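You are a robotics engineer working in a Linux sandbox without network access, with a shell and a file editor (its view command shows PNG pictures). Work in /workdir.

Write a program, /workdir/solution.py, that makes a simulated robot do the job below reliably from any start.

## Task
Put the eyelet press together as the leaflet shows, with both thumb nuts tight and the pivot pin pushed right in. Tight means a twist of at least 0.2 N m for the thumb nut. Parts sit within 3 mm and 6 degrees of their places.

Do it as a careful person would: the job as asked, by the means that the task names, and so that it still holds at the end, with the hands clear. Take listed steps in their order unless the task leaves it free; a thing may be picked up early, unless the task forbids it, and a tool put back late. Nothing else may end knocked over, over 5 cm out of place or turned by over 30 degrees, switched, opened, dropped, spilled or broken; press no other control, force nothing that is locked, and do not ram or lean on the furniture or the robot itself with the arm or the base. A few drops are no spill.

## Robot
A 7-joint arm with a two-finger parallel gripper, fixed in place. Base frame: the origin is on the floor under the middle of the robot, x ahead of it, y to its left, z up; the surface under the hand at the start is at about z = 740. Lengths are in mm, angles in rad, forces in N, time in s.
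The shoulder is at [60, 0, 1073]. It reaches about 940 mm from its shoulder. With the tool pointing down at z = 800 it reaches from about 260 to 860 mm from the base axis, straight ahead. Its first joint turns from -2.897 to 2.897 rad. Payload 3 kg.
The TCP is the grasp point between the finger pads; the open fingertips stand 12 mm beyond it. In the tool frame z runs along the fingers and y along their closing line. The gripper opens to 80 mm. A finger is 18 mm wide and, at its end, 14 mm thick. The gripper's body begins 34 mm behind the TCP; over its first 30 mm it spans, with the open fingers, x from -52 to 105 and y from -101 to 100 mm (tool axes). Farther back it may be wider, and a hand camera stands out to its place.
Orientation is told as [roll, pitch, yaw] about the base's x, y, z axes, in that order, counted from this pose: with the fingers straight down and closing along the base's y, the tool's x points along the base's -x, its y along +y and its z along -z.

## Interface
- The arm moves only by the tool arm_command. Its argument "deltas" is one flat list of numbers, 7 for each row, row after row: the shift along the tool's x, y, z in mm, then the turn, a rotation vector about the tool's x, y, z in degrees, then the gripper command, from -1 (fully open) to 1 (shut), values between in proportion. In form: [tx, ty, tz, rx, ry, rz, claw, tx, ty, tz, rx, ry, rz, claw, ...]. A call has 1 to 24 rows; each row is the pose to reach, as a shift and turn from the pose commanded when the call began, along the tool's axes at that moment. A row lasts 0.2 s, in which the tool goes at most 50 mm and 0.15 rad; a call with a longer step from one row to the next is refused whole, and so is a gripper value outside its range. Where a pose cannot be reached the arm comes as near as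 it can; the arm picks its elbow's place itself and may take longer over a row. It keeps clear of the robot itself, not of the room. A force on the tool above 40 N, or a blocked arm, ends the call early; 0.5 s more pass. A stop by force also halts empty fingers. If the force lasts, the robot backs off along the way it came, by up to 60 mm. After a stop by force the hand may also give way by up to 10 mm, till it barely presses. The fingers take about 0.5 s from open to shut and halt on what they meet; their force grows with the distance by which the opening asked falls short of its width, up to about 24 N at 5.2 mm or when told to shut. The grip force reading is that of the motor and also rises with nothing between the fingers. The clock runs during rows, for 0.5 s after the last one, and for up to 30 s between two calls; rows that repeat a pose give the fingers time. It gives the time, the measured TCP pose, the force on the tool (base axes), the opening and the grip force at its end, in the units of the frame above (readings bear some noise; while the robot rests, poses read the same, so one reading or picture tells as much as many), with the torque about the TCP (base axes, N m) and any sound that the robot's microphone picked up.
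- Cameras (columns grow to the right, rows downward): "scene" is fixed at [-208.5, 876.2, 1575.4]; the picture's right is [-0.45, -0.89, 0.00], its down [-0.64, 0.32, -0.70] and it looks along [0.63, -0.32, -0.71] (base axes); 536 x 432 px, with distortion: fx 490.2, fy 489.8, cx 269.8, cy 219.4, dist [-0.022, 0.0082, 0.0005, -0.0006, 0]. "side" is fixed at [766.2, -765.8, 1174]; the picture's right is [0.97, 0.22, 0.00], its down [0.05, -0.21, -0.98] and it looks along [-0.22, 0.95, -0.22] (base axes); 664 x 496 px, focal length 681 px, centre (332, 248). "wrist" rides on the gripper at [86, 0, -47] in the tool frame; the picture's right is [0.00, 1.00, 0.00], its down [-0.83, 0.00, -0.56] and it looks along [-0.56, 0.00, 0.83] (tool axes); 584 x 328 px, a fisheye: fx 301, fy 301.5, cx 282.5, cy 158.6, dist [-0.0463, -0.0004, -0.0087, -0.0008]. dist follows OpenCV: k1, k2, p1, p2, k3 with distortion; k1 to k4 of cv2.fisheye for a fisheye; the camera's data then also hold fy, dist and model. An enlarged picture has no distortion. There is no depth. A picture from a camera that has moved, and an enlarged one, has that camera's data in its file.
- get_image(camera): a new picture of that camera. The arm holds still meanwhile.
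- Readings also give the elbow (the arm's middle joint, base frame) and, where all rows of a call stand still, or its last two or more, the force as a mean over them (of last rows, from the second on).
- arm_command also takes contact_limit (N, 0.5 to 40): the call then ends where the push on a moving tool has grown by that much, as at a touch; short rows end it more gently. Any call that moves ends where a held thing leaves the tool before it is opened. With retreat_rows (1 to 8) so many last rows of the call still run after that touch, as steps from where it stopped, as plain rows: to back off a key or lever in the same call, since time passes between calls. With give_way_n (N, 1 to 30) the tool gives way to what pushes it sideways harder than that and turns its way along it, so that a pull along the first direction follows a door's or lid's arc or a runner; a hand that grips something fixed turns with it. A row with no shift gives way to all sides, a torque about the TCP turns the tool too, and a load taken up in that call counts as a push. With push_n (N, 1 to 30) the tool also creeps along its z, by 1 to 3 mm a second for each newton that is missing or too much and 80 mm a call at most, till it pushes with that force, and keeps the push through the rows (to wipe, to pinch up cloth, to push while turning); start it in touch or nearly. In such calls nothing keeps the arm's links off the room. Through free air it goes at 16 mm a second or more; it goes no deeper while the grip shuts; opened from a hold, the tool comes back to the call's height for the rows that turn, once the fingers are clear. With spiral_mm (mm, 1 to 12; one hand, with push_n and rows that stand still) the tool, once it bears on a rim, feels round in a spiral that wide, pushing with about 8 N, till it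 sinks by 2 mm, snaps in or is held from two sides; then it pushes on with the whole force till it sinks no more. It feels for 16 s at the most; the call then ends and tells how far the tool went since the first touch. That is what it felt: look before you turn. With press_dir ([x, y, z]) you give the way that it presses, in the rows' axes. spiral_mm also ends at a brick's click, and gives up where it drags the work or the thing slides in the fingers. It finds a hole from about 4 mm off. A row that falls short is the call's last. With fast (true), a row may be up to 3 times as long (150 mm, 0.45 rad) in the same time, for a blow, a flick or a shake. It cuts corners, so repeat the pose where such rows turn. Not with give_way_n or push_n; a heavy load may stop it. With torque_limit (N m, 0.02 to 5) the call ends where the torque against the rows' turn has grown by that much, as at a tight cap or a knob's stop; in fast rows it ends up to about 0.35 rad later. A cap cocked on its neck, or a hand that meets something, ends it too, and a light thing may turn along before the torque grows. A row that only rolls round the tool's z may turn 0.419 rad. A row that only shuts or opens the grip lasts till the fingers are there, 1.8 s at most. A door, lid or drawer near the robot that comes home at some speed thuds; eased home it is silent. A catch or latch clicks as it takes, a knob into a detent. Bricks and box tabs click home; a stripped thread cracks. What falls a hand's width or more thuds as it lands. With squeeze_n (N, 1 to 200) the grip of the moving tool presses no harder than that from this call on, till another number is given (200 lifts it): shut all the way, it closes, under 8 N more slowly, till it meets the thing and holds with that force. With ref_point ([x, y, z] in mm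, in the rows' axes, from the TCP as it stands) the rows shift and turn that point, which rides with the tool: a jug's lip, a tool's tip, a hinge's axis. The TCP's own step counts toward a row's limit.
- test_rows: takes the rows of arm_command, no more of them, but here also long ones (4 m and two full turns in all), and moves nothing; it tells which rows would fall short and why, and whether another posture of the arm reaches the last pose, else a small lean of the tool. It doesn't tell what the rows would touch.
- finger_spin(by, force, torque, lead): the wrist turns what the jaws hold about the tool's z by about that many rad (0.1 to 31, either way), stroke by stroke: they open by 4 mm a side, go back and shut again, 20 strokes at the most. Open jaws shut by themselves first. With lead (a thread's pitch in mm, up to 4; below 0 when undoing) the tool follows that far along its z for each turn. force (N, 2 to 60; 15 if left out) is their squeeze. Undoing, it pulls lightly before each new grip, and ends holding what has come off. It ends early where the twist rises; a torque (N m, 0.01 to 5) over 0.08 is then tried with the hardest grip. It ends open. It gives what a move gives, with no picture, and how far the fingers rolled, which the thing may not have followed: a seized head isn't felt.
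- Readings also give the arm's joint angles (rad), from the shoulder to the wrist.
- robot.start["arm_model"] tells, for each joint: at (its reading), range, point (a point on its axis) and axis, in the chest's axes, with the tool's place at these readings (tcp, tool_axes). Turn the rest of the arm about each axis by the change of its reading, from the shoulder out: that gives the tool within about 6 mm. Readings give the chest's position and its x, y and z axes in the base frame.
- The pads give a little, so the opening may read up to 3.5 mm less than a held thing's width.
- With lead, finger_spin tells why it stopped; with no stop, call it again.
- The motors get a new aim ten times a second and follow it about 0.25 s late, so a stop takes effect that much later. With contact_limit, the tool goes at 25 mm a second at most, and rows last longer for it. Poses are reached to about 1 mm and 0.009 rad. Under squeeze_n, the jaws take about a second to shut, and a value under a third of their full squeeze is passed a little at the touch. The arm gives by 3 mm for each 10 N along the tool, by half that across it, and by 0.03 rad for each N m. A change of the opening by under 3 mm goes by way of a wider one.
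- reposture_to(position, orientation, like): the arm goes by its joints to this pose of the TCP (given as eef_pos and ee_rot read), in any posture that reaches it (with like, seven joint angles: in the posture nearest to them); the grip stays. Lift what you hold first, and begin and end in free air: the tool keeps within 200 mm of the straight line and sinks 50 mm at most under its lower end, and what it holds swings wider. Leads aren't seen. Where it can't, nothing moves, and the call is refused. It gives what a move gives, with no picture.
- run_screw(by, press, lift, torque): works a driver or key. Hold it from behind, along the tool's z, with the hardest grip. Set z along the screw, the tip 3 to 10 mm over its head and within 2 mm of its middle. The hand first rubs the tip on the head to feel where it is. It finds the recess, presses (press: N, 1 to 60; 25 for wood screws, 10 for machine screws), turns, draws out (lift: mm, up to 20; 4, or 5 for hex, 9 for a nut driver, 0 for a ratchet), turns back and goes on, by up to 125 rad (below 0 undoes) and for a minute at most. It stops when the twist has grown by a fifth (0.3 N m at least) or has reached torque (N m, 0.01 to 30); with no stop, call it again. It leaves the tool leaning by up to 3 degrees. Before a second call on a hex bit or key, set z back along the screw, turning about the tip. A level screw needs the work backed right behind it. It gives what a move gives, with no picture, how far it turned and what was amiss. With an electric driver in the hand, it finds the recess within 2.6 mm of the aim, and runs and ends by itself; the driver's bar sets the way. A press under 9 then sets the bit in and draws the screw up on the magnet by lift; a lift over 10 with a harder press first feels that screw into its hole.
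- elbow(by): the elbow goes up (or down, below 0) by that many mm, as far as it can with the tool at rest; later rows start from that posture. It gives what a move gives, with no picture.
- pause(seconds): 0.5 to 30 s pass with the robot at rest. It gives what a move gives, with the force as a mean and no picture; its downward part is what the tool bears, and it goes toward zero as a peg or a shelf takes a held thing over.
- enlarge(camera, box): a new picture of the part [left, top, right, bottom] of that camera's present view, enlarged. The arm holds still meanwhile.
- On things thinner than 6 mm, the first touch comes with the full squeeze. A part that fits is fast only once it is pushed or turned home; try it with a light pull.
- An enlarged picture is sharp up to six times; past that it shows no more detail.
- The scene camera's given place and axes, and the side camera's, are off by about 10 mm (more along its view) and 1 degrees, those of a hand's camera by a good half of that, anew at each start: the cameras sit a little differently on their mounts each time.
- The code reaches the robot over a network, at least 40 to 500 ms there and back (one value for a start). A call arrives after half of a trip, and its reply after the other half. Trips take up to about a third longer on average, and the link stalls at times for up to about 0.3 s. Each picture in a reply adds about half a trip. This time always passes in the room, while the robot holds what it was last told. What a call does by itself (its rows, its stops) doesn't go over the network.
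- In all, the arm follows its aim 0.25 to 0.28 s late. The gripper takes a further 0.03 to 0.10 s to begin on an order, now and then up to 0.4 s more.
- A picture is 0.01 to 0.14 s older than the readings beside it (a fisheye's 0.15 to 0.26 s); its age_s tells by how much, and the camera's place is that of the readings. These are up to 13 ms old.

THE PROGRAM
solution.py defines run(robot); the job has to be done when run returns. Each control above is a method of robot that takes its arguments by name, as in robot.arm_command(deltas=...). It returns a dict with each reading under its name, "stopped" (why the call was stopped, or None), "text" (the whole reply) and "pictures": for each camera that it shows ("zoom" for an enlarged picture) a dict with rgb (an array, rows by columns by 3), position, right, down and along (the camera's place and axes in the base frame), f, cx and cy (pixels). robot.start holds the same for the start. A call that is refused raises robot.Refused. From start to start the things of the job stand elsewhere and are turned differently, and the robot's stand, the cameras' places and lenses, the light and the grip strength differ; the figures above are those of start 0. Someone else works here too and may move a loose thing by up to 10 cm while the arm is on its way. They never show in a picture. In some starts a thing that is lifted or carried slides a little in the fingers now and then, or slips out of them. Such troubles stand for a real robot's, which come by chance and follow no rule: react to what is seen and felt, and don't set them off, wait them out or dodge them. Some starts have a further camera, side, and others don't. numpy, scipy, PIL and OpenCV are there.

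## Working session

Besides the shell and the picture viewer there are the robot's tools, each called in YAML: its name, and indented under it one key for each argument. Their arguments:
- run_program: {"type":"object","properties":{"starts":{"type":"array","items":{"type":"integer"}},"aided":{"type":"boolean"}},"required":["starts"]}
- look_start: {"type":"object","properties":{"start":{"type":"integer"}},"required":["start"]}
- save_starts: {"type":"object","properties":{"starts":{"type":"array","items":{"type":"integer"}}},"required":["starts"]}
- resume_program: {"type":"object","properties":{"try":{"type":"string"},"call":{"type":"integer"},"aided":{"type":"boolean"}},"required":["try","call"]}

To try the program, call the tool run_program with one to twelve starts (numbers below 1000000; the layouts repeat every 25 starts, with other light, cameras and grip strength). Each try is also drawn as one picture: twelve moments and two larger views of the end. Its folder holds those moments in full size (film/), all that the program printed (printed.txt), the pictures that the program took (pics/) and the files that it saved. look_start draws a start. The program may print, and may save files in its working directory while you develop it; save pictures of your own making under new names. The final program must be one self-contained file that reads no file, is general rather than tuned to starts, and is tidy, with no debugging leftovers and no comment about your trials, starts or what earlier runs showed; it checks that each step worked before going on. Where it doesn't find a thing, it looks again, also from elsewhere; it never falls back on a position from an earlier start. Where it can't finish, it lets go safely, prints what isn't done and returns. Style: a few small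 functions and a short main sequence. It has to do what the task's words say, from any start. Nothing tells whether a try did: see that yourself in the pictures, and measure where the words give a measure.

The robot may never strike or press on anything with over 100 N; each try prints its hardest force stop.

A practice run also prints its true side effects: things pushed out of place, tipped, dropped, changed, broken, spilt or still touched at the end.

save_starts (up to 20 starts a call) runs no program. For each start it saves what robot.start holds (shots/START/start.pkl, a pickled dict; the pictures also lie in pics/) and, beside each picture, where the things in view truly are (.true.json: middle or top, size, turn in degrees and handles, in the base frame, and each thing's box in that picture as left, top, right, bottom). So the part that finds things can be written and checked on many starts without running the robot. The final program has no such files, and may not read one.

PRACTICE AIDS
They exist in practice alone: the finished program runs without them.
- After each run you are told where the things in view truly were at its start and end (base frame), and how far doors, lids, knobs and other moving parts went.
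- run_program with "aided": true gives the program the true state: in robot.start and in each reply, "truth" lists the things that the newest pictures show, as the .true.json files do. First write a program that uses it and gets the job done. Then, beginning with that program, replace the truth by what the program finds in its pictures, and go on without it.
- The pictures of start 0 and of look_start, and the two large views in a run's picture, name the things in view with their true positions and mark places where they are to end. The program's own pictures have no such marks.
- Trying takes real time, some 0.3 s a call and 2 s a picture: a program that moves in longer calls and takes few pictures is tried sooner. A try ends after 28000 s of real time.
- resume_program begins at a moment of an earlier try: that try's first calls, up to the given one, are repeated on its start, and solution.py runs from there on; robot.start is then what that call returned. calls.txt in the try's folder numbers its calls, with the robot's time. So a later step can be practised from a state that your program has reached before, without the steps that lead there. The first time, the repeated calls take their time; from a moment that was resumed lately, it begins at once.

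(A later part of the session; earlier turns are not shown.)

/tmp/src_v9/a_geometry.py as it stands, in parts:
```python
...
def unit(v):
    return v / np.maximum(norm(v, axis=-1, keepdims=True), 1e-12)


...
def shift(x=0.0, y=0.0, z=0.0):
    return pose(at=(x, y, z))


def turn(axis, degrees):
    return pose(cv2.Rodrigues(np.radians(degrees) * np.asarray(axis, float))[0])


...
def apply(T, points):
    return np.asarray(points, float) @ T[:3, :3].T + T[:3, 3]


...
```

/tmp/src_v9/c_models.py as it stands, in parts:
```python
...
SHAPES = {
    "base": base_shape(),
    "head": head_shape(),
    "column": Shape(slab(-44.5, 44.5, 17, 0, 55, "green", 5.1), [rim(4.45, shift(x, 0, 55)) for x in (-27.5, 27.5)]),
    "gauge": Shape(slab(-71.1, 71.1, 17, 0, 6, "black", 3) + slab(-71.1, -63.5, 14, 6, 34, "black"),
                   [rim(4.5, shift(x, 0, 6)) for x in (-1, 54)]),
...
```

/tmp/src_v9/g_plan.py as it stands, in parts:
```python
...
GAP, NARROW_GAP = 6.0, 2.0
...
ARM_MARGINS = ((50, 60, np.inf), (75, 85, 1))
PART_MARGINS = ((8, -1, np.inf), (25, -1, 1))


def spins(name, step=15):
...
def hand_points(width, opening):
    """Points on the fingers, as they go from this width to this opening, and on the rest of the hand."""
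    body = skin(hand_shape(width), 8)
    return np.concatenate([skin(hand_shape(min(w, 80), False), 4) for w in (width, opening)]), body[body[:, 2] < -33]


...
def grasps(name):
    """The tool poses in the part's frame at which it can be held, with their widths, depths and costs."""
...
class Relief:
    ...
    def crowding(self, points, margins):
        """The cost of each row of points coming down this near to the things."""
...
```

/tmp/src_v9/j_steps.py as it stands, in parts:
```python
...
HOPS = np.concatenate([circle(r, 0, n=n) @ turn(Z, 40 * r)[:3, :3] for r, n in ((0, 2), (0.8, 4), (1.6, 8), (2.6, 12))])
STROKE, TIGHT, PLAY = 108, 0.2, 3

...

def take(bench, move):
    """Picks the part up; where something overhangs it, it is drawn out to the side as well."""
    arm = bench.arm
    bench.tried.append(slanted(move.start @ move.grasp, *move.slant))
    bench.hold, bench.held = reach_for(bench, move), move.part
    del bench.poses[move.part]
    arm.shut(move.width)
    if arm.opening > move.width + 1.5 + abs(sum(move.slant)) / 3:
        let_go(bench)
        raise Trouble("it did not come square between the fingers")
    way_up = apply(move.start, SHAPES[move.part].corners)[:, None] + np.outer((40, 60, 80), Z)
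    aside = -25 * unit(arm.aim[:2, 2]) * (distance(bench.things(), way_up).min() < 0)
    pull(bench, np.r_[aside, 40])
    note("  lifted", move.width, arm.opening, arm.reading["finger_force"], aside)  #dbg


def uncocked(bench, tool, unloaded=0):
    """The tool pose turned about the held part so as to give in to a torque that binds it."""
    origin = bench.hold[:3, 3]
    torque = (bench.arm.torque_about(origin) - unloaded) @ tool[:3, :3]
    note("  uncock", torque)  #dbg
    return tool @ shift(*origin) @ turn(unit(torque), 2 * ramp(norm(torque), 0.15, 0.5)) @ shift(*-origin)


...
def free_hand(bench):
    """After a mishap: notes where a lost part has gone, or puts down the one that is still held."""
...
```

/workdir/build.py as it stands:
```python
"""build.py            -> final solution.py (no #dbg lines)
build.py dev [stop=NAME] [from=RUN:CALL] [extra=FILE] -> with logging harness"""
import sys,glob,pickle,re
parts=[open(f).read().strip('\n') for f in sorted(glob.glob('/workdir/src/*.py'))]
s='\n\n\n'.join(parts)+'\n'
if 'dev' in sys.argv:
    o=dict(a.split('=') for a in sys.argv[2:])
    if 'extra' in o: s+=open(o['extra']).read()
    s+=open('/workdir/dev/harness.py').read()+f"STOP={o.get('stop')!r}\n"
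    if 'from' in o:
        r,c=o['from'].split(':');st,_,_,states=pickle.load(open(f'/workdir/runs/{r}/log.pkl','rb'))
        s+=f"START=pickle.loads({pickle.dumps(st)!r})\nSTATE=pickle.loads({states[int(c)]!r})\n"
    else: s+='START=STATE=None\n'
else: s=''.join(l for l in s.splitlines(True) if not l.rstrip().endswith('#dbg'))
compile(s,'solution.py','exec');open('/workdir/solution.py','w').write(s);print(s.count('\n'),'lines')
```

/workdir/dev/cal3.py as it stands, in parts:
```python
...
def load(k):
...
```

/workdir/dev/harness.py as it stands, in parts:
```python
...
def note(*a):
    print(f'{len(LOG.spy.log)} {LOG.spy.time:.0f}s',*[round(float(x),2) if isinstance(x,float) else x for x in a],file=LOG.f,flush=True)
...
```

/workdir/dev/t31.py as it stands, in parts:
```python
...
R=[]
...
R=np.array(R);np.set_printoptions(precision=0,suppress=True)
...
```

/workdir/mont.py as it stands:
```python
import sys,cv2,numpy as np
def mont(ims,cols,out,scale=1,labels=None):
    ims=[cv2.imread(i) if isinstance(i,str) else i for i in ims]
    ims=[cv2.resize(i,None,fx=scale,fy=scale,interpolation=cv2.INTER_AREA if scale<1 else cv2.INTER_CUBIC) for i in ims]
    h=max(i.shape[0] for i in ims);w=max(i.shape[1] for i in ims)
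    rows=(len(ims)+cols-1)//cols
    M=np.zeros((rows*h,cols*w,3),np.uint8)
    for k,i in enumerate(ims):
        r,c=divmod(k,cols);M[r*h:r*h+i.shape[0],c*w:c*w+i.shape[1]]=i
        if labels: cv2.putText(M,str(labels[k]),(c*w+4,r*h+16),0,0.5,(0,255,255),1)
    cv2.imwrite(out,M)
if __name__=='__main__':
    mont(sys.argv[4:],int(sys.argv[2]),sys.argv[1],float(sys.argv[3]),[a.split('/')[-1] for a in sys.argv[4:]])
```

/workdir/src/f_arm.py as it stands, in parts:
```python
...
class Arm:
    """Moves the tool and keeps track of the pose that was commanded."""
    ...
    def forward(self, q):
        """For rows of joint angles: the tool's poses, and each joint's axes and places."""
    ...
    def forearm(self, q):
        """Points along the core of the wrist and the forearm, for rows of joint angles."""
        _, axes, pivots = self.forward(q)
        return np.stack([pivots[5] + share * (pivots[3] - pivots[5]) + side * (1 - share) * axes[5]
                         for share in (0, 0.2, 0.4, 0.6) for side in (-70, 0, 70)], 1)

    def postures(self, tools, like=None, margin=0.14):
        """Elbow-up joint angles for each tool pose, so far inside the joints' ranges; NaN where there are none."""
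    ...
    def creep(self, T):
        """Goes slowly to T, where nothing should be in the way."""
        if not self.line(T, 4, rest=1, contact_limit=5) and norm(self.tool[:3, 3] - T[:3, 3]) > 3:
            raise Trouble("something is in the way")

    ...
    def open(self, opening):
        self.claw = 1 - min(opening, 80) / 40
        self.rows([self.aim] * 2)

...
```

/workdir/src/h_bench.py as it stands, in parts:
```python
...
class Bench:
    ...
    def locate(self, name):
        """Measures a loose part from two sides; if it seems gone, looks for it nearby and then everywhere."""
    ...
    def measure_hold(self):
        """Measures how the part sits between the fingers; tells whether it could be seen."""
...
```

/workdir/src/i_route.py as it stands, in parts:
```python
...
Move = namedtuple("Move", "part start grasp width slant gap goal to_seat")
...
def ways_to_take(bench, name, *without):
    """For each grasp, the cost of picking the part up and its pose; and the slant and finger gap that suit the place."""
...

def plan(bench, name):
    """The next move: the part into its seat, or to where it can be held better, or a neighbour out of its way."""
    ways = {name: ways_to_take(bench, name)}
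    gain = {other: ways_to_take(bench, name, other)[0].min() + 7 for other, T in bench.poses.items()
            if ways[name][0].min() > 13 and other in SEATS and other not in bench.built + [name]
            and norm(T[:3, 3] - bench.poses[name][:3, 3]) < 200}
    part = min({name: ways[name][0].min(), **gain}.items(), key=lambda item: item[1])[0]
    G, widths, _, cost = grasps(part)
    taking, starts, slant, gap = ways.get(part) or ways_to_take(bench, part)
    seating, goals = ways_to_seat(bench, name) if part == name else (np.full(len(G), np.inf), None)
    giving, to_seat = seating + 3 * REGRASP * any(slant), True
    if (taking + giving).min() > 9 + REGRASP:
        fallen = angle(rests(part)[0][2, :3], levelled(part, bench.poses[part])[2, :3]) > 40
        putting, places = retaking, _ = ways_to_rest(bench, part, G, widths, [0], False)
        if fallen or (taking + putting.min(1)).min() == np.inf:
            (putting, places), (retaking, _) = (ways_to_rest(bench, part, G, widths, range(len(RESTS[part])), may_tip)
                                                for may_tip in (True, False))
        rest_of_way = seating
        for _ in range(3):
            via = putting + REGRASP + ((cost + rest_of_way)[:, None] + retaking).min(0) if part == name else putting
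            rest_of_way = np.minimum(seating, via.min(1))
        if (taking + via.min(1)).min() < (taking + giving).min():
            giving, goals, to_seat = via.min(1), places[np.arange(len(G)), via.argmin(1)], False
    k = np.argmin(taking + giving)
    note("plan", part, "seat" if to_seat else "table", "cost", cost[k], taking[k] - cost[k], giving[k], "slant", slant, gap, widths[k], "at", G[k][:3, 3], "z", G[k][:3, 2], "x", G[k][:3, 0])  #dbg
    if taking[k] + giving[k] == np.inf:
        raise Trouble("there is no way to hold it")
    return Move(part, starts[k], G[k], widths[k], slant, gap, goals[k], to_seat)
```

```bash
cd /workdir && python build.py dev stop=head && diff -r /tmp/src_v9 src
```

```text
1710 lines
diff -r /tmp/src_v9/f_arm.py src/f_arm.py
93a94,98
>     def lead(self, T, q):
>         """Leads the tool slowly to T, along the path that the joints would take to this posture."""
>         path = np.linspace(self.joints, q, int(norm((q - self.joints) * (35, 30, 25, 28, 12, 12, 9))) + 3)
>         return self.rows([*self.forward(path)[0][1:-1], T])
> 
95c100
<         """Goes by the joints; where the robot finds no way for that, it is led along the same path."""
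---
>         """Goes by the joints, or is led where the robot finds no way for that."""
100,101c105
<             path = np.linspace(self.joints, q, int(np.abs(q - self.joints) @ (25, 25, 25, 20, 10, 10, 10)) + 3)
<             return self.rows([*self.forward(path)[0][1:-1], T])
---
>             return self.lead(T, q)
diff -r /tmp/src_v9/h_bench.py src/h_bench.py
53c53
<         """Goes up, across by the joints so many mm clear of all things, and slowly down to T."""
---
>         """Goes up, across so many mm clear of all things (gently with a load), and slowly down to T."""
65a66,67
>         if self.held and not arm.lead(B, end) and arm.reading["stopped"]:
>             raise Trouble("the arm was stopped")
279,280c281,282
<     def free_spots(self):
<         """Two places within easy reach that are on the table and as far from all things as may be."""
---
>     def free_spots(self, name):
>         """Two places for a part: within easy reach, well in from the table's edge, clear of things and not far to carry."""
285,286c287,289
<         merit = np.min([distance(self.things(), spots), within + 70, 0 * within + 120], 0)
<         merit -= np.abs(norm(spots[:, :2], axis=1) - 560) / 20
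---
>         carry = norm(spots[:, :2] - self.poses.get(name, self.arm.tool)[:2, 3], axis=1)
>         merit = np.min([distance(self.things(name), spots), within + 70, 0 * within + 120], 0)
>         merit -= np.abs(norm(spots[:, :2], axis=1) - 560) / 20 + carry / 15 + 20 * ramp(within, 100, 0)
diff -r /tmp/src_v9/i_route.py src/i_route.py
76c76
<     spots = np.array([spot @ turn(Z, heading(spot[:, 3]) + yaw) for spot in bench.free_spots() for yaw in range(0, 360, 45)])
---
>     spots = np.array([T @ turn(Z, heading(T[:, 3]) + yaw) for T in bench.free_spots(name) for yaw in range(0, 360, 45)])
```

run_program:
  starts: [124,125,126,127]
  aided: true

```text
start 124: the program ran to its end; ended at 396 s after 185 calls; force stops 0; side effects: none; picture: runs/038_start124/film.png
truly, at the start (base frame, mm): press base middle [317.0, -414.0, 801.0], turned 146.0 degrees; lower die middle [495.0, -407.0, 754.0], turned 11.0 degrees; edge gauge middle [482.0, -233.0, 765.0], turned 111.0 degrees; column block middle [507.0, -550.0, 767.0], turned 47.0 degrees; press head middle [630.0, -293.0, 780.0], turned 72.0 degrees; return spring middle [440.0, -596.0, 751.0], turned -152.0 degrees; press ram middle [184.0, -563.0, 756.0], turned -155.0 degrees; press lever middle [308.0, -740.0, 809.0], turned -132.0 degrees; pivot pin middle [253.0, -692.0, 752.0], turned -132.0 degrees; thumb nut middle [219.0, -498.0, 748.0], turned 49.0 degrees; thumb nut middle [113.0, -594.0, 748.0], turned -143.0 degrees; narrow cream tray middle [276.0, -664.0, 762.0], turned -132.0 degrees
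truly, at the end (base frame, mm): press base middle [317.0, -414.0, 801.0], turned 146.0 degrees; lower die middle [371.0, -450.0, 775.0], turned -125.0 degrees; edge gauge middle [290.0, -396.0, 775.0], turned 147.0 degrees; column block middle [267.0, -381.0, 791.0], turned -34.0 degrees; press head middle [630.0, -293.0, 780.0], turned 72.0 degrees; return spring middle [440.0, -596.0, 751.0], turned -152.0 degrees; press ram middle [184.0, -563.0, 756.0], turned -155.0 degrees; press lever middle [308.0, -740.0, 809.0], turned -132.0 degrees; pivot pin middle [253.0, -692.0, 752.0], turned -132.0 degrees; thumb nut middle [219.0, -498.0, 748.0], turned 49.0 degrees; thumb nut middle [113.0, -594.0, 748.0], turned -143.0 degrees; narrow cream tray middle [276.0, -664.0, 762.0], turned -132.0 degrees

start 125: the program ran to its end; ended at 725 s after 216 calls; force stops 0; side effects: none; picture: runs/038_start125/film.png
truly, at the start (base frame, mm): press base middle [486.0, 501.0, 801.0], turned -45.0 degrees; lower die middle [851.0, 345.0, 754.0], turned -43.0 degrees; edge gauge middle [339.0, 482.0, 765.0], turned 119.0 degrees; column block middle [197.0, 582.0, 767.0], turned 142.0 degrees; press head middle [347.0, 690.0, 780.0], turned -169.0 degrees; return spring middle [610.0, 552.0, 751.0], turned 115.0 degrees; press ram middle [496.0, 371.0, 750.0], turned 86.0 degrees; press lever middle [747.0, 367.0, 809.0], turned -45.0 degrees; pivot pin middle [697.0, 314.0, 752.0], turned -45.0 degrees; thumb nut middle [565.0, 361.0, 752.0], turned 126.0 degrees; thumb nut middle [622.0, 291.0, 752.0], turned -129.0 degrees; wide cream tray middle [317.0, 692.0, 746.0], turned -45.0 degrees
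truly, at the end (base frame, mm): press base middle [486.0, 501.0, 801.0], turned -45.0 degrees; lower die middle [913.0, 349.0, 750.0], turned -48.0 degrees; edge gauge middle [339.0, 482.0, 765.0], turned 119.0 degrees; column block middle [197.0, 582.0, 767.0], turned 142.0 degrees; press head middle [347.0, 690.0, 780.0], turned -169.0 degrees; return spring middle [610.0, 552.0, 751.0], turned 115.0 degrees; press ram middle [496.0, 371.0, 750.0], turned 86.0 degrees; press lever middle [244.0, 475.0, 805.0], turned -117.0 degrees; pivot pin middle [697.0, 314.0, 752.0], turned -45.0 degrees; thumb nut middle [565.0, 361.0, 752.0], turned 126.0 degrees; thumb nut middle [622.0, 291.0, 752.0], turned -129.0 degrees; narrow cream tray middle [670.0, 338.0, 762.0], turned -45.0 degrees; skirt on a hanger middle [1147.0, -89.0, 1092.0], turned -133.0 degrees
die: it is not in the fingers
die: there is no way to hold it
die: there is no way to hold it
die: there is no way to hold it
die: there is no way to hold it
die: there is no way to hold it
die: there is no way to hold it
die: there is no way to hold it
die: there is no way to hold it
die: there is no way to hold it
die: there is no way to hold it
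Not done: die, gauge, column, head, nut 1, nut 2, spring, ram, lever, pin

start 126: the program ran to its end; ended at 653 s after 277 calls; force stops 0; side effects: none; picture: runs/038_start126/film.png
truly, at the start (base frame, mm): press base middle [557.0, 501.0, 801.0], turned -45.0 degrees; lower die middle [800.0, 289.0, 758.0], turned 148.0 degrees; edge gauge middle [229.0, 622.0, 765.0], turned 26.0 degrees; column block middle [678.0, 587.0, 767.0], turned -34.0 degrees; press head middle [359.0, 732.0, 780.0], turned -65.0 degrees; return spring middle [714.0, 346.0, 755.0], turned 2.0 degrees; press ram middle [438.0, 475.0, 749.0], turned 89.0 degrees; press lever middle [818.0, 367.0, 809.0], turned -45.0 degrees; pivot pin middle [768.0, 314.0, 752.0], turned -45.0 degrees; thumb nut middle [552.0, 146.0, 748.0], turned 126.0 degrees; thumb nut middle [731.0, 102.0, 748.0], turned 9.0 degrees
truly, at the end (base frame, mm): press base middle [557.0, 501.0, 801.0], turned -45.0 degrees; lower die middle [511.0, 547.0, 775.0], turned -85.0 degrees; edge gauge middle [580.0, 478.0, 775.0], turned -45.0 degrees; column block middle [599.0, 459.0, 791.0], turned 135.0 degrees; press head middle [359.0, 732.0, 780.0], turned -65.0 degrees; return spring middle [714.0, 346.0, 755.0], turned 2.0 degrees; press ram middle [438.0, 475.0, 749.0], turned 89.0 degrees; press lever middle [818.0, 367.0, 809.0], turned -45.0 degrees; pivot pin middle [768.0, 314.0, 752.0], turned -45.0 degrees; thumb nut middle [552.0, 146.0, 748.0], turned 126.0 degrees; thumb nut middle [731.0, 102.0, 748.0], turned 9.0 degrees; narrow cream tray middle [741.0, 338.0, 762.0], turned -45.0 degrees
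die: it is not in the fingers

start 127: the program ran to its end; ended at 406 s after 186 calls; force stops 0; side effects: none; picture: runs/038_start127/film.png
truly, at the start (base frame, mm): press base middle [802.0, 16.0, 801.0], turned -167.0 degrees; lower die middle [652.0, -83.0, 758.0], turned 95.0 degrees; edge gauge middle [583.0, 408.0, 769.0], turned -120.0 degrees; column block middle [760.0, 374.0, 771.0], turned 65.0 degrees; press head middle [669.0, 359.0, 780.0], turned -97.0 degrees; return spring middle [847.0, -166.0, 751.0], turned -149.0 degrees; press ram middle [567.0, 128.0, 749.0], turned 67.0 degrees; press lever middle [738.0, -219.0, 809.0], turned -90.0 degrees; pivot pin middle [665.0, -221.0, 752.0], turned -90.0 degrees; thumb nut middle [530.0, -162.0, 748.0], turned -56.0 degrees; thumb nut middle [588.0, -340.0, 748.0], turned 22.0 degrees
truly, at the end (base frame, mm): press base middle [802.0, 16.0, 801.0], turned -167.0 degrees; lower die middle [866.0, 30.0, 775.0], turned -101.0 degrees; edge gauge middle [770.0, 8.0, 775.0], turned -167.0 degrees; column block middle [745.0, 2.0, 791.0], turned 13.0 degrees; press head middle [669.0, 359.0, 780.0], turned -97.0 degrees; return spring middle [847.0, -166.0, 751.0], turned -149.0 degrees; press ram middle [567.0, 128.0, 749.0], turned 67.0 degrees; press lever middle [738.0, -219.0, 809.0], turned -90.0 degrees; pivot pin middle [665.0, -221.0, 752.0], turned -90.0 degrees; thumb nut middle [530.0, -162.0, 748.0], turned -56.0 degrees; thumb nut middle [588.0, -340.0, 748.0], turned 22.0 degrees; narrow cream tray middle [663.0, -185.0, 762.0], turned -90.0 degrees; wide cream tray middle [669.0, 359.0, 746.0], turned -97.0 degrees; eyelet press leaflet middle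 [918.0, 380.0, 873.0], turned -90.0 degrees
```

```bash
cd /workdir; for d in runs/038*; do echo $d; grep "TROUBLE\|REFUSED\|reach\|plan\|Traceback" $d/out.txt | cut -c1-150; done; python - <<'EOF'
import pickle,glob,numpy as np
for d in sorted(glob.glob('/workdir/runs/038*')):
    log=pickle.load(open(d+'/log.pkl','rb'))[1];R=[x for x in log if 'eef_pos' in x[2]];V=[]
    for a,b,c in zip(R,R[1:],R[2:]):
        if c[0]=='reposture_to' and c[2]['finger_force']>15:
            D=np.array(b[1].get('deltas',[0]*14)).reshape(-1,7)
            V.append((b[0][:3],len(D),int(np.linalg.norm(np.diff(np.r_[np.zeros((1,3)),D[:,:3]],axis=0),axis=1).max()),round(b[2]['time_s']-a[2]['time_s'],1),'|',int(np.linalg.norm(np.subtract(c[2]['eef_pos'],b[2]['eef_pos']))),round(c[2]['time_s']-b[2]['time_s'],1),round(float(np.abs(np.subtract(c[2]['joint angles'],b[2]['joint angles'])).max()),2)))
    print(d[-8:],*[' '.join(map(str,v)) for v in V],sep='\n  ')
EOF
```

```text
runs/038_start124
59 125s plan die seat cost 4.16 0.0 0.3 slant (0, 0) 6.0 20 at [ 0.  0. 26.] z [ 0.  0. -1.] x [-1.  0.  0.]
108 227s plan gauge seat cost 3.59 0.11 0.9 slant (0, 0) 6.0 28.0 at [-68.17   0.    24.92] z [ 0.17  0.   -0.98] x [-0.98  0.   -0.17]
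149 312s plan column seat cost 2.47 0.0 2.45 slant (0, 0) 6.0 34 at [ 0.  0. 54.] z [ 0.  0. -1.] x [-1.  0.  0.]
runs/038_start125
58 128s plan lever table cost 2.13 0.11 0.0 slant (0, 0) 6.0 20.9 at [ 19.14   0.   116.7 ] z [-0.  0. -1.] x [ 1. -0. -0.]
65 159s plan lever table cost 2.06 0.09 0.08 slant (0, 0) 6.0 20.9 at [ 18.61   0.   116.65] z [ 0.17  0.   -0.98] x [-0.98  0.   -0.17]
103 261s plan die seat cost 5.34 2.34 1.03 slant (0, 0) 6.0 20 at [-5.5   0.   28.53] z [ 0.5   0.   -0.87] x [-0.87  0.   -0.5 ]
113 290s TROUBLE die it is not in the fingers
143 352s plan die seat cost 3.14 inf inf slant (0, 0) 6.0 20 at [ 0.  0. 22.] z [ 0.  0. -1.] x [-1.  0.  0.]
143 352s TROUBLE die there is no way to hold it
151 389s plan die seat cost 3.14 inf inf slant (0, 0) 6.0 20 at [ 0.  0. 22.] z [ 0.  0. -1.] x [-1.  0.  0.]
151 389s TROUBLE die there is no way to hold it
159 426s plan die seat cost 3.14 inf inf slant (0, 0) 6.0 20 at [ 0.  0. 22.] z [ 0.  0. -1.] x [-1.  0.  0.]
159 426s TROUBLE die there is no way to hold it
167 462s plan die seat cost 3.14 inf inf slant (0, 0) 6.0 20 at [ 0.  0. 22.] z [ 0.  0. -1.] x [-1.  0.  0.]
167 462s TROUBLE die there is no way to hold it
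175 499s plan die seat cost 3.14 inf inf slant (0, 0) 6.0 20 at [ 0.  0. 22.] z [ 0.  0. -1.] x [-1.  0.  0.]
175 499s TROUBLE die there is no way to hold it
183 534s plan die seat cost 3.14 inf inf slant (0, 0) 6.0 20 at [ 0.  0. 22.] z [ 0.  0. -1.] x [-1.  0.  0.]
183 534s TROUBLE die there is no way to hold it
191 574s plan die seat cost 3.14 inf inf slant (0, 0) 6.0 20 at [ 0.  0. 22.] z [ 0.  0. -1.] x [-1.  0.  0.]
191 574s TROUBLE die there is no way to hold it
199 614s plan die seat cost 3.14 inf inf slant (0, 0) 6.0 20 at [ 0.  0. 22.] z [ 0.  0. -1.] x [-1.  0.  0.]
199 614s TROUBLE die there is no way to hold it
207 654s plan die seat cost 3.14 inf inf slant (0, 0) 6.0 20 at [ 0.  0. 22.] z [ 0.  0. -1.] x [-1.  0.  0.]
207 654s TROUBLE die there is no way to hold it
215 694s plan die seat cost 3.14 inf inf slant (0, 0) 6.0 20 at [ 0.  0. 22.] z [ 0.  0. -1.] x [-1.  0.  0.]
215 694s TROUBLE die there is no way to hold it
runs/038_start126
59 123s plan die seat cost 4.22 0.38 0.4 slant (0, 0) 6.0 20 at [-0.52  0.   26.95] z [ 0.17  0.   -0.98] x [-0.98  0.   -0.17]
70 150s TROUBLE die it is not in the fingers
109 251s plan die seat cost 4.92 2.56 8.75 slant (0, 0) 6.0 20 at [ 6.58  0.   26.39] z [-0.94  0.   -0.34] x [-0.34  0.    0.94]
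158 374s plan gauge seat cost 3.62 0.39 0.25 slant (0, 0) 6.0 28.0 at [-67.3   0.   27. ] z [ 0.  0. -1.] x [-1.  0.  0.]
201 465s plan column table cost 1.73 5.3 9.8 slant (20, 0) 10.0 34 at [ 0.  0. 50.] z [ 0.  0. -1.] x [-1.  0.  0.]
234 555s plan column seat cost 2.47 0.02 2.15 slant (0, 0) 6.0 34 at [ 0.  0. 54.] z [ 0.  0. -1.] x [-1.  0.  0.]
runs/038_start127
60 126s plan die seat cost 4.22 0.1 0.38 slant (0, 0) 6.0 20 at [ 0.52  0.   26.95] z [-0.17  0.   -0.98] x [-0.98  0.    0.17]
106 225s plan gauge seat cost 4.76 5.0 0.53 slant (0, 0) 6.0 28.0 at [-67.3   0.   33. ] z [ 0.  0. -1.] x [-1.  0.  0.]
151 327s plan column seat cost 2.47 0.78 2.15 slant (0, 0) 6.0 34 at [ 0.  0. 54.] z [ 0.  0. -1.] x [ 1. -0.  0.]
start124
  arm 11 6 2.9 | 1 0.9 0.0
  arm 15 12 3.6 | 0 1.0 0.1
  arm 14 8 3.5 | 0 1.3 0.19
start125
  arm 19 8 4.4 | 0 2.3 0.81
start126
  arm 12 13 3.1 | 0 1.0 0.05
  arm 5 13 1.7 | 2 1.3 0.27
  arm 1 9 0.9 | 0 1.2 0.15
  arm 2 6 1.1 | 0 1.4 0.23
start127
  arm 16 7 3.9 | 0 1.6 0.43
  arm 9 17 2.4 | 1 1.2 0.1
  arm 11 12 2.9 | 0 1.3 0.2
```

```bash
cd /workdir && python - <<'EOF'
import pickle,numpy as np
for d,a,b in (('038_start125',104,118),('038_start126',61,75)):
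    log=pickle.load(open(f'/workdir/runs/{d}/log.pkl','rb'))[1];print(d)
    for i in range(a,b):
        n,k,r=log[i];t=[(np.round(x.get('centre',x.get('middle')),1).tolist(),) for x in r.get('truth') or [] if x['name']=='lower die']
        print(i+1,n[:4],{a:b for a,b in k.items() if a in('contact_limit','squeeze_n')},r.get('time_s'),r.get('eef_pos'),r.get('wrist_force'),r.get('grip_width'),(r.get('stopped') or '')[:70],t)
EOF
sed -n '/^103 /,/^143 /p' runs/038_start125/out.txt | cut -c1-200
```

```text
038_start125
105 repo {} 269.8 [849.4, 340.9, 929.5] [-0.6, 0.3, 0.3] 80.0  [([851.0, 345.0, 754.0],)]
106 arm_ {'contact_limit': 5} 275.1 [848.9, 340.9, 843.1] [-0.2, 0.9, 0.8] 80.0  [([851.0, 345.0, 754.0],)]
107 enla {} None None None None  [([851.0, 345.0, 754.0],)]
108 arm_ {} 276.8 [848.9, 341.0, 843.3] [0.8, 0.5, -0.5] 32.1  [([851.0, 345.0, 754.0],)]
109 arm_ {'contact_limit': 5} 280.4 [849.0, 340.2, 789.7] [-0.4, -0.3, -0.6] 32.1  [([851.0, 345.0, 754.0],)]
110 arm_ {'contact_limit': 4} 283.7 [849.4, 340.4, 768.9] [0.0, 0.1, -0.1] 32.1  [([851.0, 345.0, 754.0],)]
111 arm_ {'squeeze_n': 200} 285.2 [849.3, 340.5, 768.7] [-0.1, -1.1, 0.4] 18.4  [([852.0, 344.0, 755.0],)]
112 arm_ {'contact_limit': 12} 287.8 [848.8, 340.6, 808.4] [0.0, 0.5, -0.5] 18.4  [([851.0, 345.0, 795.0],)]
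113 arm_ {} 290.3 [850.6, 342.0, 934.2] [0.8, -0.3, 1.2] 0.3 stopped in row 8: the held thing left the tool; the commanded pose is  [([913.0, 349.0, 750.0],)]
114 arm_ {} 291.9 [850.2, 341.8, 931.9] [0.1, 0.6, -0.3] 80.0  [([913.0, 349.0, 750.0],)]
115 repo {} 295.2 [754.4, 376.4, 929.8] [-0.7, 0.6, -0.5] 80.0  [([913.0, 349.0, 750.0],)]
116 arm_ {'contact_limit': 5} 296.4 [754.2, 376.7, 925.0] [-0.3, 0.2, 1.0] 80.0  [([913.0, 349.0, 750.0],)]
117 enla {} None None None None  [([913.0, 349.0, 750.0],)]
118 arm_ {} 297.6 [754.4, 376.4, 930.2] [-0.6, -0.1, 0.4] 80.0  [([913.0, 349.0, 750.0],)]
038_start126
62 arm_ {'contact_limit': 5} 136.8 [800.6, 288.3, 845.9] [-0.2, -1.0, -0.4] 80.1  [([800.0, 289.0, 758.0],)]
63 enla {} None None None None  [([800.0, 289.0, 758.0],)]
64 arm_ {} 138.3 [800.6, 288.3, 846.1] [0.0, -0.5, -0.2] 32.1  [([800.0, 289.0, 758.0],)]
65 arm_ {'contact_limit': 5} 142.0 [800.0, 287.6, 792.9] [-0.6, 0.1, -0.6] 32.1  [([727.0, 236.0, 754.0],)]
66 arm_ {} 143.1 [800.2, 288.7, 793.2] [0.6, 0.0, 0.0] 32.1  [([727.0, 236.0, 754.0],)]
67 arm_ {} 144.1 [800.2, 288.6, 793.1] [0.2, 0.2, 1.3] 32.1  [([727.0, 236.0, 754.0],)]
68 arm_ {} 145.2 [800.2, 288.7, 792.2] [0.6, -0.2, 0.4] 32.1  [([727.0, 236.0, 754.0],)]
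69 arm_ {'contact_limit': 4} 148.3 [800.6, 289.1, 770.1] [-0.2, -0.7, 0.3] 32.1  [([727.0, 236.0, 754.0],)]
70 arm_ {'squeeze_n': 200} 149.8 [800.6, 289.1, 770.1] [-0.5, -0.4, -1.1] 0.0  [([727.0, 236.0, 754.0],)]
71 arm_ {} 152.3 [800.6, 288.9, 928.0] [0.2, 0.1, -0.2] 0.0  [([727.0, 236.0, 754.0],)]
72 arm_ {} 153.8 [800.8, 289.0, 928.4] [0.8, 0.3, -0.2] 80.0  [([727.0, 236.0, 754.0],)]
73 repo {} 156.1 [770.8, 315.1, 929.5] [0.4, -0.5, -0.7] 80.0  [([727.0, 236.0, 754.0],)]
74 arm_ {'contact_limit': 5} 157.4 [770.1, 315.4, 924.7] [-0.1, -0.2, -0.2] 80.0  [([727.0, 236.0, 754.0],)]
75 enla {} None None None None  [([727.0, 236.0, 754.0],)]
103 261s [12] locate die score 0.5 moved [ 0.05 -0.04 -0.01] [ 0.   -0.   -0.83]
103 261s plan die seat cost 5.34 2.34 1.03 slant (0, 0) 6.0 20 at [-5.5   0.   28.53] z [ 0.5   0.   -0.87] x [-0.87  0.   -0.5 ]
107 275s [13] last die score 0.47 moved [-0.23 -0.5   0.01] [ 0.01 -0.   -0.86]
110 284s   down [-0.54 -0.35 -0.55]
112 288s   lifted 20 18.4 34.7 [-0. -0.]
113 290s TROUBLE die it is not in the fingers
121 302s [14] locate die score 0.06 moved [-17.17  -8.1   -2.33] [-90.36 -39.95  83.74]
128 320s search die [(0.27, 763, 380, 758), (0.23, 742, 371, 769), (0.22, 734, 357, 750), (0.22, 926, 351, 741), (0.22, 897, 356, 766), (0.22, 920, 339, 746), (0.21, 773, 371, 755), (0.21, 747, 345, 7
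131 332s [15] identify die score 0.27 at [750.17 372.81 764.78]
135 343s [16] identify die score 0.55 at [913.82 350.   749.02]
143 352s [17] locate die score 0.54 moved [-0.07 -0.04  0.29] [0.36 0.04 0.06]
```

```bash
cd /workdir && cat > dev/t32.py <<'EOF'
exec(open('/workdir/dev/data.py').read())
import types
for d in sorted(glob.glob('/workdir/runs/'+sys.argv[1]+'*')):
    st,log=pickle.load(open(d+'/log.pkl','rb'))[:2];R=[x for x in log if 'eef_pos' in x[2]];arm=Arm(types.SimpleNamespace(start=st))
    for a,b,c in zip(R,R[1:],R[2:]):
        if c[0]=='reposture_to' and c[2]['finger_force']>15:
            q0,q1=np.array(b[2]['joint angles']),np.array(c[2]['joint angles']);P=arm.forward(np.linspace(q0,q1,11))[0][:,:3,3]
            print(d[-3:],np.array(a[2]['joint angles'])[2],q0,q1-q0,P[5]-(P[0]+P[-1])/2)
EOF
export OMP_NUM_THREADS=1; python dev/t32.py 038
```

```text
124 -0.056 [-0.79 -0.41  0.01  2.58  0.02  1.06  0.15] [ 0.  0.  0.  0.  0. -0. -0.] [ 0. -0. -0.]
124 0.009 [-0.86  0.14 -0.11  2.16 -0.06  1.   -3.49] [-0.1  -0.    0.1   0.   -0.02  0.    0.01] [-0.01  0.02 -0.1 ]
124 -0.19 [-0.93 -0.06 -0.27  2.46 -0.02  0.75 -0.6 ] [-0.19  0.    0.18  0.    0.02 -0.   -0.01] [-0.   -0.03  0.13]
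125 0.717 [ 0.32 -0.1   0.87  2.17  0.09  1.21 -3.1 ] [ 0.81  0.04 -0.79  0.   -0.07 -0.    0.05] [-0.14  0.16  4.28]
126 -0.061 [ 1.12  0.46 -0.07  1.87 -1.64  0.94 -0.87] [-0.05 -0.    0.05  0.   -0.02  0.01  0.  ] [-0.   -0.02 -0.09]
126 -0.229 [ 1.05  0.63 -0.27  1.5   0.18  1.04  1.52] [-0.21 -0.02  0.27  0.01 -0.18 -0.01  0.1 ] [-0.28 -0.84 -2.89]
126 -0.155 [ 1.27  0.12 -0.15  2.1   0.04  1.15  0.06] [-0.15 -0.    0.15  0.   -0.02 -0.    0.01] [-0.01 -0.03 -0.18]
126 -0.246 [ 0.85  0.92 -0.26  0.96  0.21  1.28 -1.73] [-0.12 -0.02  0.23  0.01 -0.19 -0.02  0.07] [-0.17 -0.77 -2.26]
127 0.293 [-0.12  0.98  0.46  0.96 -0.45  1.11 -2.81] [ 0.23 -0.05 -0.43  0.02  0.39 -0.05 -0.15] [-2.47  2.36 -8.42]
127 -0.117 [ 0.    1.02 -0.13  0.78  0.12  1.36 -3.46] [-0.05 -0.    0.1  -0.   -0.09 -0.    0.03] [-0.11 -0.   -0.39]
127 -0.124 [ 0.07  0.59 -0.21  1.52  0.13  1.04 -0.4 ] [-0.16 -0.01  0.2   0.   -0.13 -0.01  0.07] [-0.43 -0.05 -1.62]
```

```bash
cd /workdir && python - <<'EOF'
p='src/i_route.py';s=open(p).read()
s=s.replace('''def plan(bench, name):''','''def way_inward(bench, by):
    """Poses along the lowest free and level way that brings the held part so many mm nearer to the robot, or none."""
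    arm, relief = bench.arm, bench.relief(bench.arm.aim)
    inward = by * unit((arm.shoulder - arm.aim[:3, 3]) * (X + Y))
    points = np.concatenate([*hand_points(arm.load, arm.load + 2 * GAP), apply(bench.hold, SHAPES[bench.held].points)])
    for rise, veer in product(range(0, 126, 25), (0, -35, 35)):
        tools = [shift(*share * apply(turn(Z, veer), inward) + rise * Z) @ arm.aim for share in np.linspace(0, 1, 20)]
        if not relief.crowding(np.array([apply(T, points) for T in tools]), PASSING_MARGINS).any():
            q = arm.postures(tools, arm.joints, 0.07)
            if np.isfinite(q).all() and not relief.crowding(arm.forearm(q), ARM_MARGINS).any():
                return tools[0], tools[-1]
    return ()


def plan(bench, name):''')
open(p,'w').write(s)
p='src/g_plan.py';s=open(p).read()
s=s.replace('''PART_MARGINS = ((8, -1, np.inf), (25, -1, 1))
''','''PART_MARGINS = ((8, -1, np.inf), (25, -1, 1))
PASSING_MARGINS = ((14, 14, np.inf),)
''')
open(p,'w').write(s)
p='src/j_steps.py';s=open(p).read()
s=s.replace('''STROKE, TIGHT, PLAY = 108, 0.2, 3''','''STROKE, TIGHT, PLAY, EASY_REACH = 108, 0.2, 3, 690''')
s=s.replace('''def uncocked(''','''def draw_in(bench):
    """Brings a part from the edge of the reach inward before it is raised, so that it stays within reach if it falls."""
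    beyond = norm(bench.arm.aim[:2, 3] - bench.arm.shoulder[:2]) - EASY_REACH
    if beyond > 50 and bench.measure_hold():
        for tool in way_inward(bench, beyond):
            note("  draw in", tool[:3, 3] - bench.arm.aim[:3, 3])  #dbg
            bench.arm.creep(tool)


def uncocked(''')
s=s.replace('''    take(bench, move)
    if not move.to_seat:''','''    take(bench, move)
    draw_in(bench)
    if not move.to_seat:''')
open(p,'w').write(s)
EOF
cat > /tmp/extra2.py <<'EOF'

_put=put_in
FIRST=[1]
def put_in(bench,name):
    if FIRST and name=='gauge':
        FIRST.pop()
        far=max([n for n in ('ram','spring','column','lever','pin','gauge')],key=lambda n:norm(bench.poses[n][:2,3]-bench.arm.shoulder[:2]))
        bench.locate(far);taking,starts,slant,gap=ways_to_take(bench,far);k=taking.argmin();G,w,_,_=grasps(far)
        take(bench,Move(far,starts[k],G[k],w[k],slant,gap,None,False));draw_in(bench);free_hand(bench)
        raise KeyboardInterrupt
    return _put(bench,name)
EOF
python build.py dev stop=column extra=/tmp/extra2.py
```

```text
1746 lines
```

run_program:
  starts: [125,116,131,126,127]
  aided: true

```text
start 125: the program ran to its end; ended at 474 s after 196 calls; force stops 0; side effects: none; picture: runs/039_start125/film.png
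truly, at the start (base frame, mm): press base middle [486.0, 501.0, 801.0], turned -45.0 degrees; lower die middle [851.0, 345.0, 754.0], turned -43.0 degrees; edge gauge middle [339.0, 482.0, 765.0], turned 119.0 degrees; column block middle [197.0, 582.0, 767.0], turned 142.0 degrees; press head middle [347.0, 690.0, 780.0], turned -169.0 degrees; return spring middle [610.0, 552.0, 751.0], turned 115.0 degrees; press ram middle [496.0, 371.0, 750.0], turned 86.0 degrees; press lever middle [747.0, 367.0, 809.0], turned -45.0 degrees; pivot pin middle [697.0, 314.0, 752.0], turned -45.0 degrees; thumb nut middle [565.0, 361.0, 752.0], turned 126.0 degrees; thumb nut middle [622.0, 291.0, 752.0], turned -129.0 degrees; wide cream tray middle [317.0, 692.0, 746.0], turned -45.0 degrees
truly, at the end (base frame, mm): press base middle [486.0, 501.0, 801.0], turned -45.0 degrees; lower die middle [440.0, 548.0, 775.0], turned -178.0 degrees; edge gauge middle [339.0, 482.0, 765.0], turned 119.0 degrees; column block middle [197.0, 582.0, 767.0], turned 142.0 degrees; press head middle [347.0, 690.0, 780.0], turned -169.0 degrees; return spring middle [491.0, 269.0, 751.0], turned -83.0 degrees; press ram middle [496.0, 371.0, 750.0], turned 86.0 degrees; press lever middle [245.0, 476.0, 805.0], turned -117.0 degrees; pivot pin middle [697.0, 314.0, 752.0], turned -45.0 degrees; thumb nut middle [565.0, 361.0, 752.0], turned 126.0 degrees; thumb nut middle [622.0, 292.0, 752.0], turned -129.0 degrees; narrow cream tray middle [670.0, 338.0, 762.0], turned -45.0 degrees

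start 116: the program ran to its end; ended at 310 s after 137 calls; force stops 0; side effects: none; picture: runs/039_start116/film.png
truly, at the start (base frame, mm): press base middle [557.0, 501.0, 801.0], turned -45.0 degrees; lower die middle [865.0, 215.0, 754.0], turned -30.0 degrees; edge gauge middle [346.0, 558.0, 767.0], turned 121.0 degrees; column block middle [660.0, 609.0, 767.0], turned 170.0 degrees; press head middle [386.0, 716.0, 780.0], turned 133.0 degrees; return spring middle [742.0, 385.0, 755.0], turned -113.0 degrees; press ram middle [586.0, 356.0, 756.0], turned -96.0 degrees; press lever middle [818.0, 367.0, 809.0], turned -45.0 degrees; pivot pin middle [768.0, 314.0, 752.0], turned -45.0 degrees; thumb nut middle [682.0, 158.0, 748.0], turned 76.0 degrees; thumb nut middle [774.0, 197.0, 748.0], turned 95.0 degrees; narrow cream tray middle [741.0, 338.0, 762.0], turned -45.0 degrees
truly, at the end (base frame, mm): press base middle [557.0, 501.0, 801.0], turned -45.0 degrees; lower die middle [511.0, 547.0, 775.0], turned -136.0 degrees; edge gauge middle [346.0, 558.0, 767.0], turned 121.0 degrees; column block middle [508.0, 222.0, 767.0], turned 24.0 degrees; press head middle [386.0, 716.0, 780.0], turned 133.0 degrees; return spring middle [742.0, 385.0, 755.0], turned -113.0 degrees; press ram middle [586.0, 356.0, 756.0], turned -96.0 degrees; press lever middle [818.0, 367.0, 809.0], turned -45.0 degrees; pivot pin middle [768.0, 314.0, 752.0], turned -45.0 degrees; thumb nut middle [682.0, 158.0, 748.0], turned 76.0 degrees; thumb nut middle [774.0, 197.0, 748.0], turned 95.0 degrees; narrow cream tray middle [741.0, 338.0, 762.0], turned -45.0 degrees

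start 131: the program ran to its end; ended at 292 s after 128 calls; force stops 0; side effects: none; picture: runs/039_start131/film.png
truly, at the start (base frame, mm): press base middle [472.0, 452.0, 801.0], turned -129.0 degrees; lower die middle [399.0, 547.0, 754.0], turned -90.0 degrees; edge gauge middle [193.0, 593.0, 765.0], turned 62.0 degrees; column block middle [566.0, 660.0, 767.0], turned 28.0 degrees; press head middle [290.0, 719.0, 780.0], turned -42.0 degrees; return spring middle [587.0, 203.0, 751.0], turned -161.0 degrees; press ram middle [876.0, 273.0, 749.0], turned -52.0 degrees; press lever middle [747.0, 367.0, 809.0], turned -45.0 degrees; pivot pin middle [697.0, 314.0, 752.0], turned -45.0 degrees; thumb nut middle [493.0, 276.0, 748.0], turned 46.0 degrees; thumb nut middle [609.0, 272.0, 752.0], turned -8.0 degrees
truly, at the end (base frame, mm): press base middle [472.0, 452.0, 801.0], turned -129.0 degrees; lower die middle [513.0, 503.0, 775.0], turned 34.0 degrees; edge gauge middle [182.0, 594.0, 764.0], turned 52.0 degrees; column block middle [566.0, 660.0, 767.0], turned 28.0 degrees; press head middle [290.0, 719.0, 780.0], turned -42.0 degrees; return spring middle [587.0, 203.0, 751.0], turned -161.0 degrees; press ram middle [497.0, 84.0, 750.0], turned 98.0 degrees; press lever middle [747.0, 367.0, 809.0], turned -45.0 degrees; pivot pin middle [697.0, 314.0, 752.0], turned -45.0 degrees; thumb nut middle [493.0, 276.0, 748.0], turned 46.0 degrees; thumb nut middle [609.0, 272.0, 752.0], turned -8.0 degrees; narrow cream tray middle [670.0, 338.0, 762.0], turned -45.0 degrees

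start 126: the program ran to its end; ended at 313 s after 137 calls; force stops 0; side effects: none; picture: runs/039_start126/film.png
truly, at the start (base frame, mm): press base middle [557.0, 501.0, 801.0], turned -45.0 degrees; lower die middle [800.0, 289.0, 758.0], turned 148.0 degrees; edge gauge middle [229.0, 622.0, 765.0], turned 26.0 degrees; column block middle [678.0, 587.0, 767.0], turned -34.0 degrees; press head middle [359.0, 732.0, 780.0], turned -65.0 degrees; return spring middle [714.0, 346.0, 755.0], turned 2.0 degrees; press ram middle [438.0, 475.0, 749.0], turned 89.0 degrees; press lever middle [818.0, 367.0, 809.0], turned -45.0 degrees; pivot pin middle [768.0, 314.0, 752.0], turned -45.0 degrees; thumb nut middle [552.0, 146.0, 748.0], turned 126.0 degrees; thumb nut middle [731.0, 102.0, 748.0], turned 9.0 degrees
truly, at the end (base frame, mm): press base middle [557.0, 501.0, 801.0], turned -45.0 degrees; lower die middle [511.0, 547.0, 775.0], turned 28.0 degrees; edge gauge middle [229.0, 620.0, 765.0], turned 28.0 degrees; column block middle [411.0, 334.0, 767.0], turned -142.0 degrees; press head middle [359.0, 732.0, 780.0], turned -65.0 degrees; return spring middle [714.0, 346.0, 755.0], turned 2.0 degrees; press ram middle [438.0, 475.0, 749.0], turned 89.0 degrees; press lever middle [818.0, 367.0, 809.0], turned -45.0 degrees; pivot pin middle [768.0, 314.0, 752.0], turned -45.0 degrees; thumb nut middle [552.0, 146.0, 748.0], turned 126.0 degrees; thumb nut middle [731.0, 102.0, 748.0], turned 9.0 degrees; narrow cream tray middle [741.0, 338.0, 762.0], turned -45.0 degrees; wide cream tray middle [370.0, 710.0, 746.0], turned -42.0 degrees

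start 127: the program ran to its end; ended at 307 s after 138 calls; force stops 0; side effects: none; picture: runs/039_start127/film.png
truly, at the start (base frame, mm): press base middle [802.0, 16.0, 801.0], turned -167.0 degrees; lower die middle [652.0, -83.0, 758.0], turned 95.0 degrees; edge gauge middle [583.0, 408.0, 769.0], turned -120.0 degrees; column block middle [760.0, 374.0, 771.0], turned 65.0 degrees; press head middle [669.0, 359.0, 780.0], turned -97.0 degrees; return spring middle [847.0, -166.0, 751.0], turned -149.0 degrees; press ram middle [567.0, 128.0, 749.0], turned 67.0 degrees; press lever middle [738.0, -219.0, 809.0], turned -90.0 degrees; pivot pin middle [665.0, -221.0, 752.0], turned -90.0 degrees; thumb nut middle [530.0, -162.0, 748.0], turned -56.0 degrees; thumb nut middle [588.0, -340.0, 748.0], turned 22.0 degrees
truly, at the end (base frame, mm): press base middle [802.0, 16.0, 801.0], turned -167.0 degrees; lower die middle [866.0, 30.0, 775.0], turned -175.0 degrees; edge gauge middle [583.0, 408.0, 769.0], turned -120.0 degrees; column block middle [760.0, 374.0, 771.0], turned 65.0 degrees; press head middle [669.0, 359.0, 780.0], turned -97.0 degrees; return spring middle [544.0, 21.0, 751.0], turned 49.0 degrees; press ram middle [567.0, 128.0, 749.0], turned 67.0 degrees; press lever middle [738.0, -219.0, 809.0], turned -90.0 degrees; pivot pin middle [665.0, -221.0, 752.0], turned -90.0 degrees; thumb nut middle [530.0, -162.0, 748.0], turned -56.0 degrees; thumb nut middle [588.0, -340.0, 748.0], turned 22.0 degrees; narrow cream tray middle [663.0, -185.0, 762.0], turned -90.0 degrees; wide cream tray middle [669.0, 359.0, 746.0], turned -97.0 degrees
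```

```bash
cd /workdir; for d in runs/039*; do echo $d; grep "TROUBLE\|REFUSED\|reach\|plan\|Traceback\|Error\|draw in\|hold\| > \|set down" $d/out.txt | cut -c1-110; done
```

```text
runs/039_start116
56 121s plan die seat cost 4.15 0.38 0.89 slant (0, 0) 6.0 20 at [ 1.03  0.   26.82] z [-0.34  0.   -0.94] x [
67 154s [8] hold die score 0.44 moved [-0.15  0.01 -0.47] [ 0.02 -0.01  0.03]
67 154s   draw in [0. 0. 0.]
68 156s   draw in [-137.12  -36.77    0.  ]
78 184s [10] hold die score 0.45 moved [0.12 0.   0.13] [ 0.01 -0.    0.01]
81 192s [11] hold die score 0.47 moved [ 0.06  0.   -0.04] [ 0.01 -0.02  0.02]
119 257s [15] hold column score 0.47 moved [-0.81  0.02 -0.26] [-0.03 -0.02  0.03]
119 257s   draw in [ 0.  0. 25.]
120 260s   draw in [-151.28  -30.56    0.  ]
123 269s [16] hold column score 0.47 moved [-0.1   0.   -0.01] [ 0.   -0.01 -0.01]
131 297s [17] hold column score 0.47 moved [-0.01  0.01 -0.01] [-0.02 -0.01  0.06]
135 306s   set down [0.47 0.71 1.05]
runs/039_start125
62 135s plan lever table cost 2.06 0.09 0.08 slant (0, 0) 6.0 20.9 at [ 18.61   0.   116.65] z [ 0.17  0.   -0
69 173s plan lever table cost 2.06 0.09 0.08 slant (0, 0) 6.0 20.9 at [ 18.61   0.   116.65] z [ 0.17  0.   -0
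79 213s [11] hold lever score 0.32 moved [-0.23 -0.13 -0.15] [ 0.27 -0.02  0.18]
79 213s   draw in [0. 0. 0.]
80 215s   draw in [-87.01 -43.22   0.  ]
83 222s [12] hold lever score 0.28 moved [ 0.07  0.14 -0.08] [0.08 0.04 0.39]
91 248s [13] hold lever score 0.38 moved [-0.1  -0.06  0.02] [-0.08 -0.01 -0.27]
96 259s   set down [-1.05  0.31  0.81]
108 277s plan die seat cost 4.83 2.64 1.26 slant (0, 0) 6.0 20 at [-2.5   0.   28.33] z [ 0.5   0.   -0.87] x 
122 308s [16] hold die score 0.32 moved [ 0.26 -0.02 -1.24] [ 0.03  4.12 -0.04]
122 308s   draw in [0. 0. 0.]
123 309s   draw in [-157.46  -68.77    0.  ]
134 344s [18] hold die score 0.39 moved [-0.11 -0.03  0.01] [ 0.02 -0.02  0.02]
138 350s [20] hold die score 0.42 moved [-0.05  0.02  0.04] [-0.02 -0.02  0.03]
180 428s [24] hold spring score 0.34 moved [ 0.05 -0.05 -0.49] [-0.04 -0.06 -0.01]
180 428s   draw in [ 0.  0. 50.]
181 433s   draw in [-15.2  -87.43   0.  ]
183 438s [25] hold spring score 0.35 moved [ 0.25  0.   -0.15] [-0.05 -0.06 -0.  ]
190 461s [26] hold spring score 0.36 moved [ 0.18  0.03 -0.11] [ 0.01 -0.07  0.01]
194 470s   set down [ 0.86 -0.24  0.98]
runs/039_start126
59 129s plan die seat cost 4.22 0.39 0.39 slant (0, 0) 6.0 20 at [ 0.52  0.   26.95] z [-0.17  0.   -0.98] x [
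71 159s [9] hold die score 0.4 moved [-0.11 -0.01 -0.28] [ 0.01 -0.01  0.  ]
71 159s   draw in [0. 0. 0.]
72 162s   draw in [-97.26 -37.99   0.  ]
82 188s [11] hold die score 0.41 moved [ 0.04 -0.01 -0.01] [-0.04 -0.03 -0.02]
85 196s [12] hold die score 0.41 moved [ 0.09 -0.   -0.04] [-0.04 -0.01 -0.02]
118 263s [16] hold column score 0.16 moved [-3.98  0.03 -0.56] [ -0.09 -10.01  -0.05]
118 263s   draw in [ 0.  0. 75.]
119 269s   draw in [-159.57  -23.89    0.  ]
122 278s [17] hold column score 0.22 moved [-0.08  0.   -0.03] [-0.    0.01 -0.13]
129 299s [18] hold column score 0.23 moved [3.13 0.01 6.07] [-0.03  9.62 -0.11]
135 310s   set down [0.7  0.02 1.05]
runs/039_start127
60 131s plan die seat cost 4.22 0.18 0.38 slant (0, 0) 6.0 20 at [ 0.52  0.   26.95] z [-0.17  0.   -0.98] x [
77 174s [10] hold die score 0.51 moved [-0.1  -0.05 -0.54] [-0.08 -0.06 -0.07]
81 187s [11] hold die score 0.53 moved [ 0.11 -0.   -0.09] [-0.08 -0.05 -0.05]
119 259s [15] hold spring score 0.24 moved [-0.09  0.02 -0.04] [0.05 0.   0.02]
119 259s   draw in [ 0.  0. 50.]
120 264s   draw in [-77.51  82.9    0.  ]
123 271s [16] hold spring score 0.36 moved [-0.31 -0.03 -0.69] [0.04 0.02 0.03]
130 292s [17] hold spring score 0.32 moved [-0.01  0.02 -0.13] [0.01 0.03 0.  ]
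136 303s   set down [ 0.26 -0.06  0.58]
runs/039_start131
52 120s plan die seat cost 4.16 0.0 0.3 slant (0, 0) 6.0 20 at [ 0.  0. 26.] z [ 0.  0. -1.] x [-1.  0.  0.]
68 165s [8] hold die score 0.41 moved [-0.11  0.   -0.43] [ 0.24 -0.02 -0.01]
71 173s [9] hold die score 0.45 moved [ 0.11 -0.02 -0.09] [ 0.24 -0.01 -0.01]
109 246s [13] hold ram score 0.39 moved [-0.7  -0.   -0.93] [ 0.   -0.01  0.  ]
109 246s   draw in [0. 0. 0.]
110 248s   draw in [-131.7   -41.73    0.  ]
113 256s [14] hold ram score 0.5 moved [-0.06 -0.02 -0.28] [ 0.02  0.   -0.01]
120 277s [15] hold ram score 0.5 moved [ 0.09 -0.01 -0.03] [ 0.01  0.   -0.02]
126 288s   set down [ 0.54 -0.4  -0.28]
```

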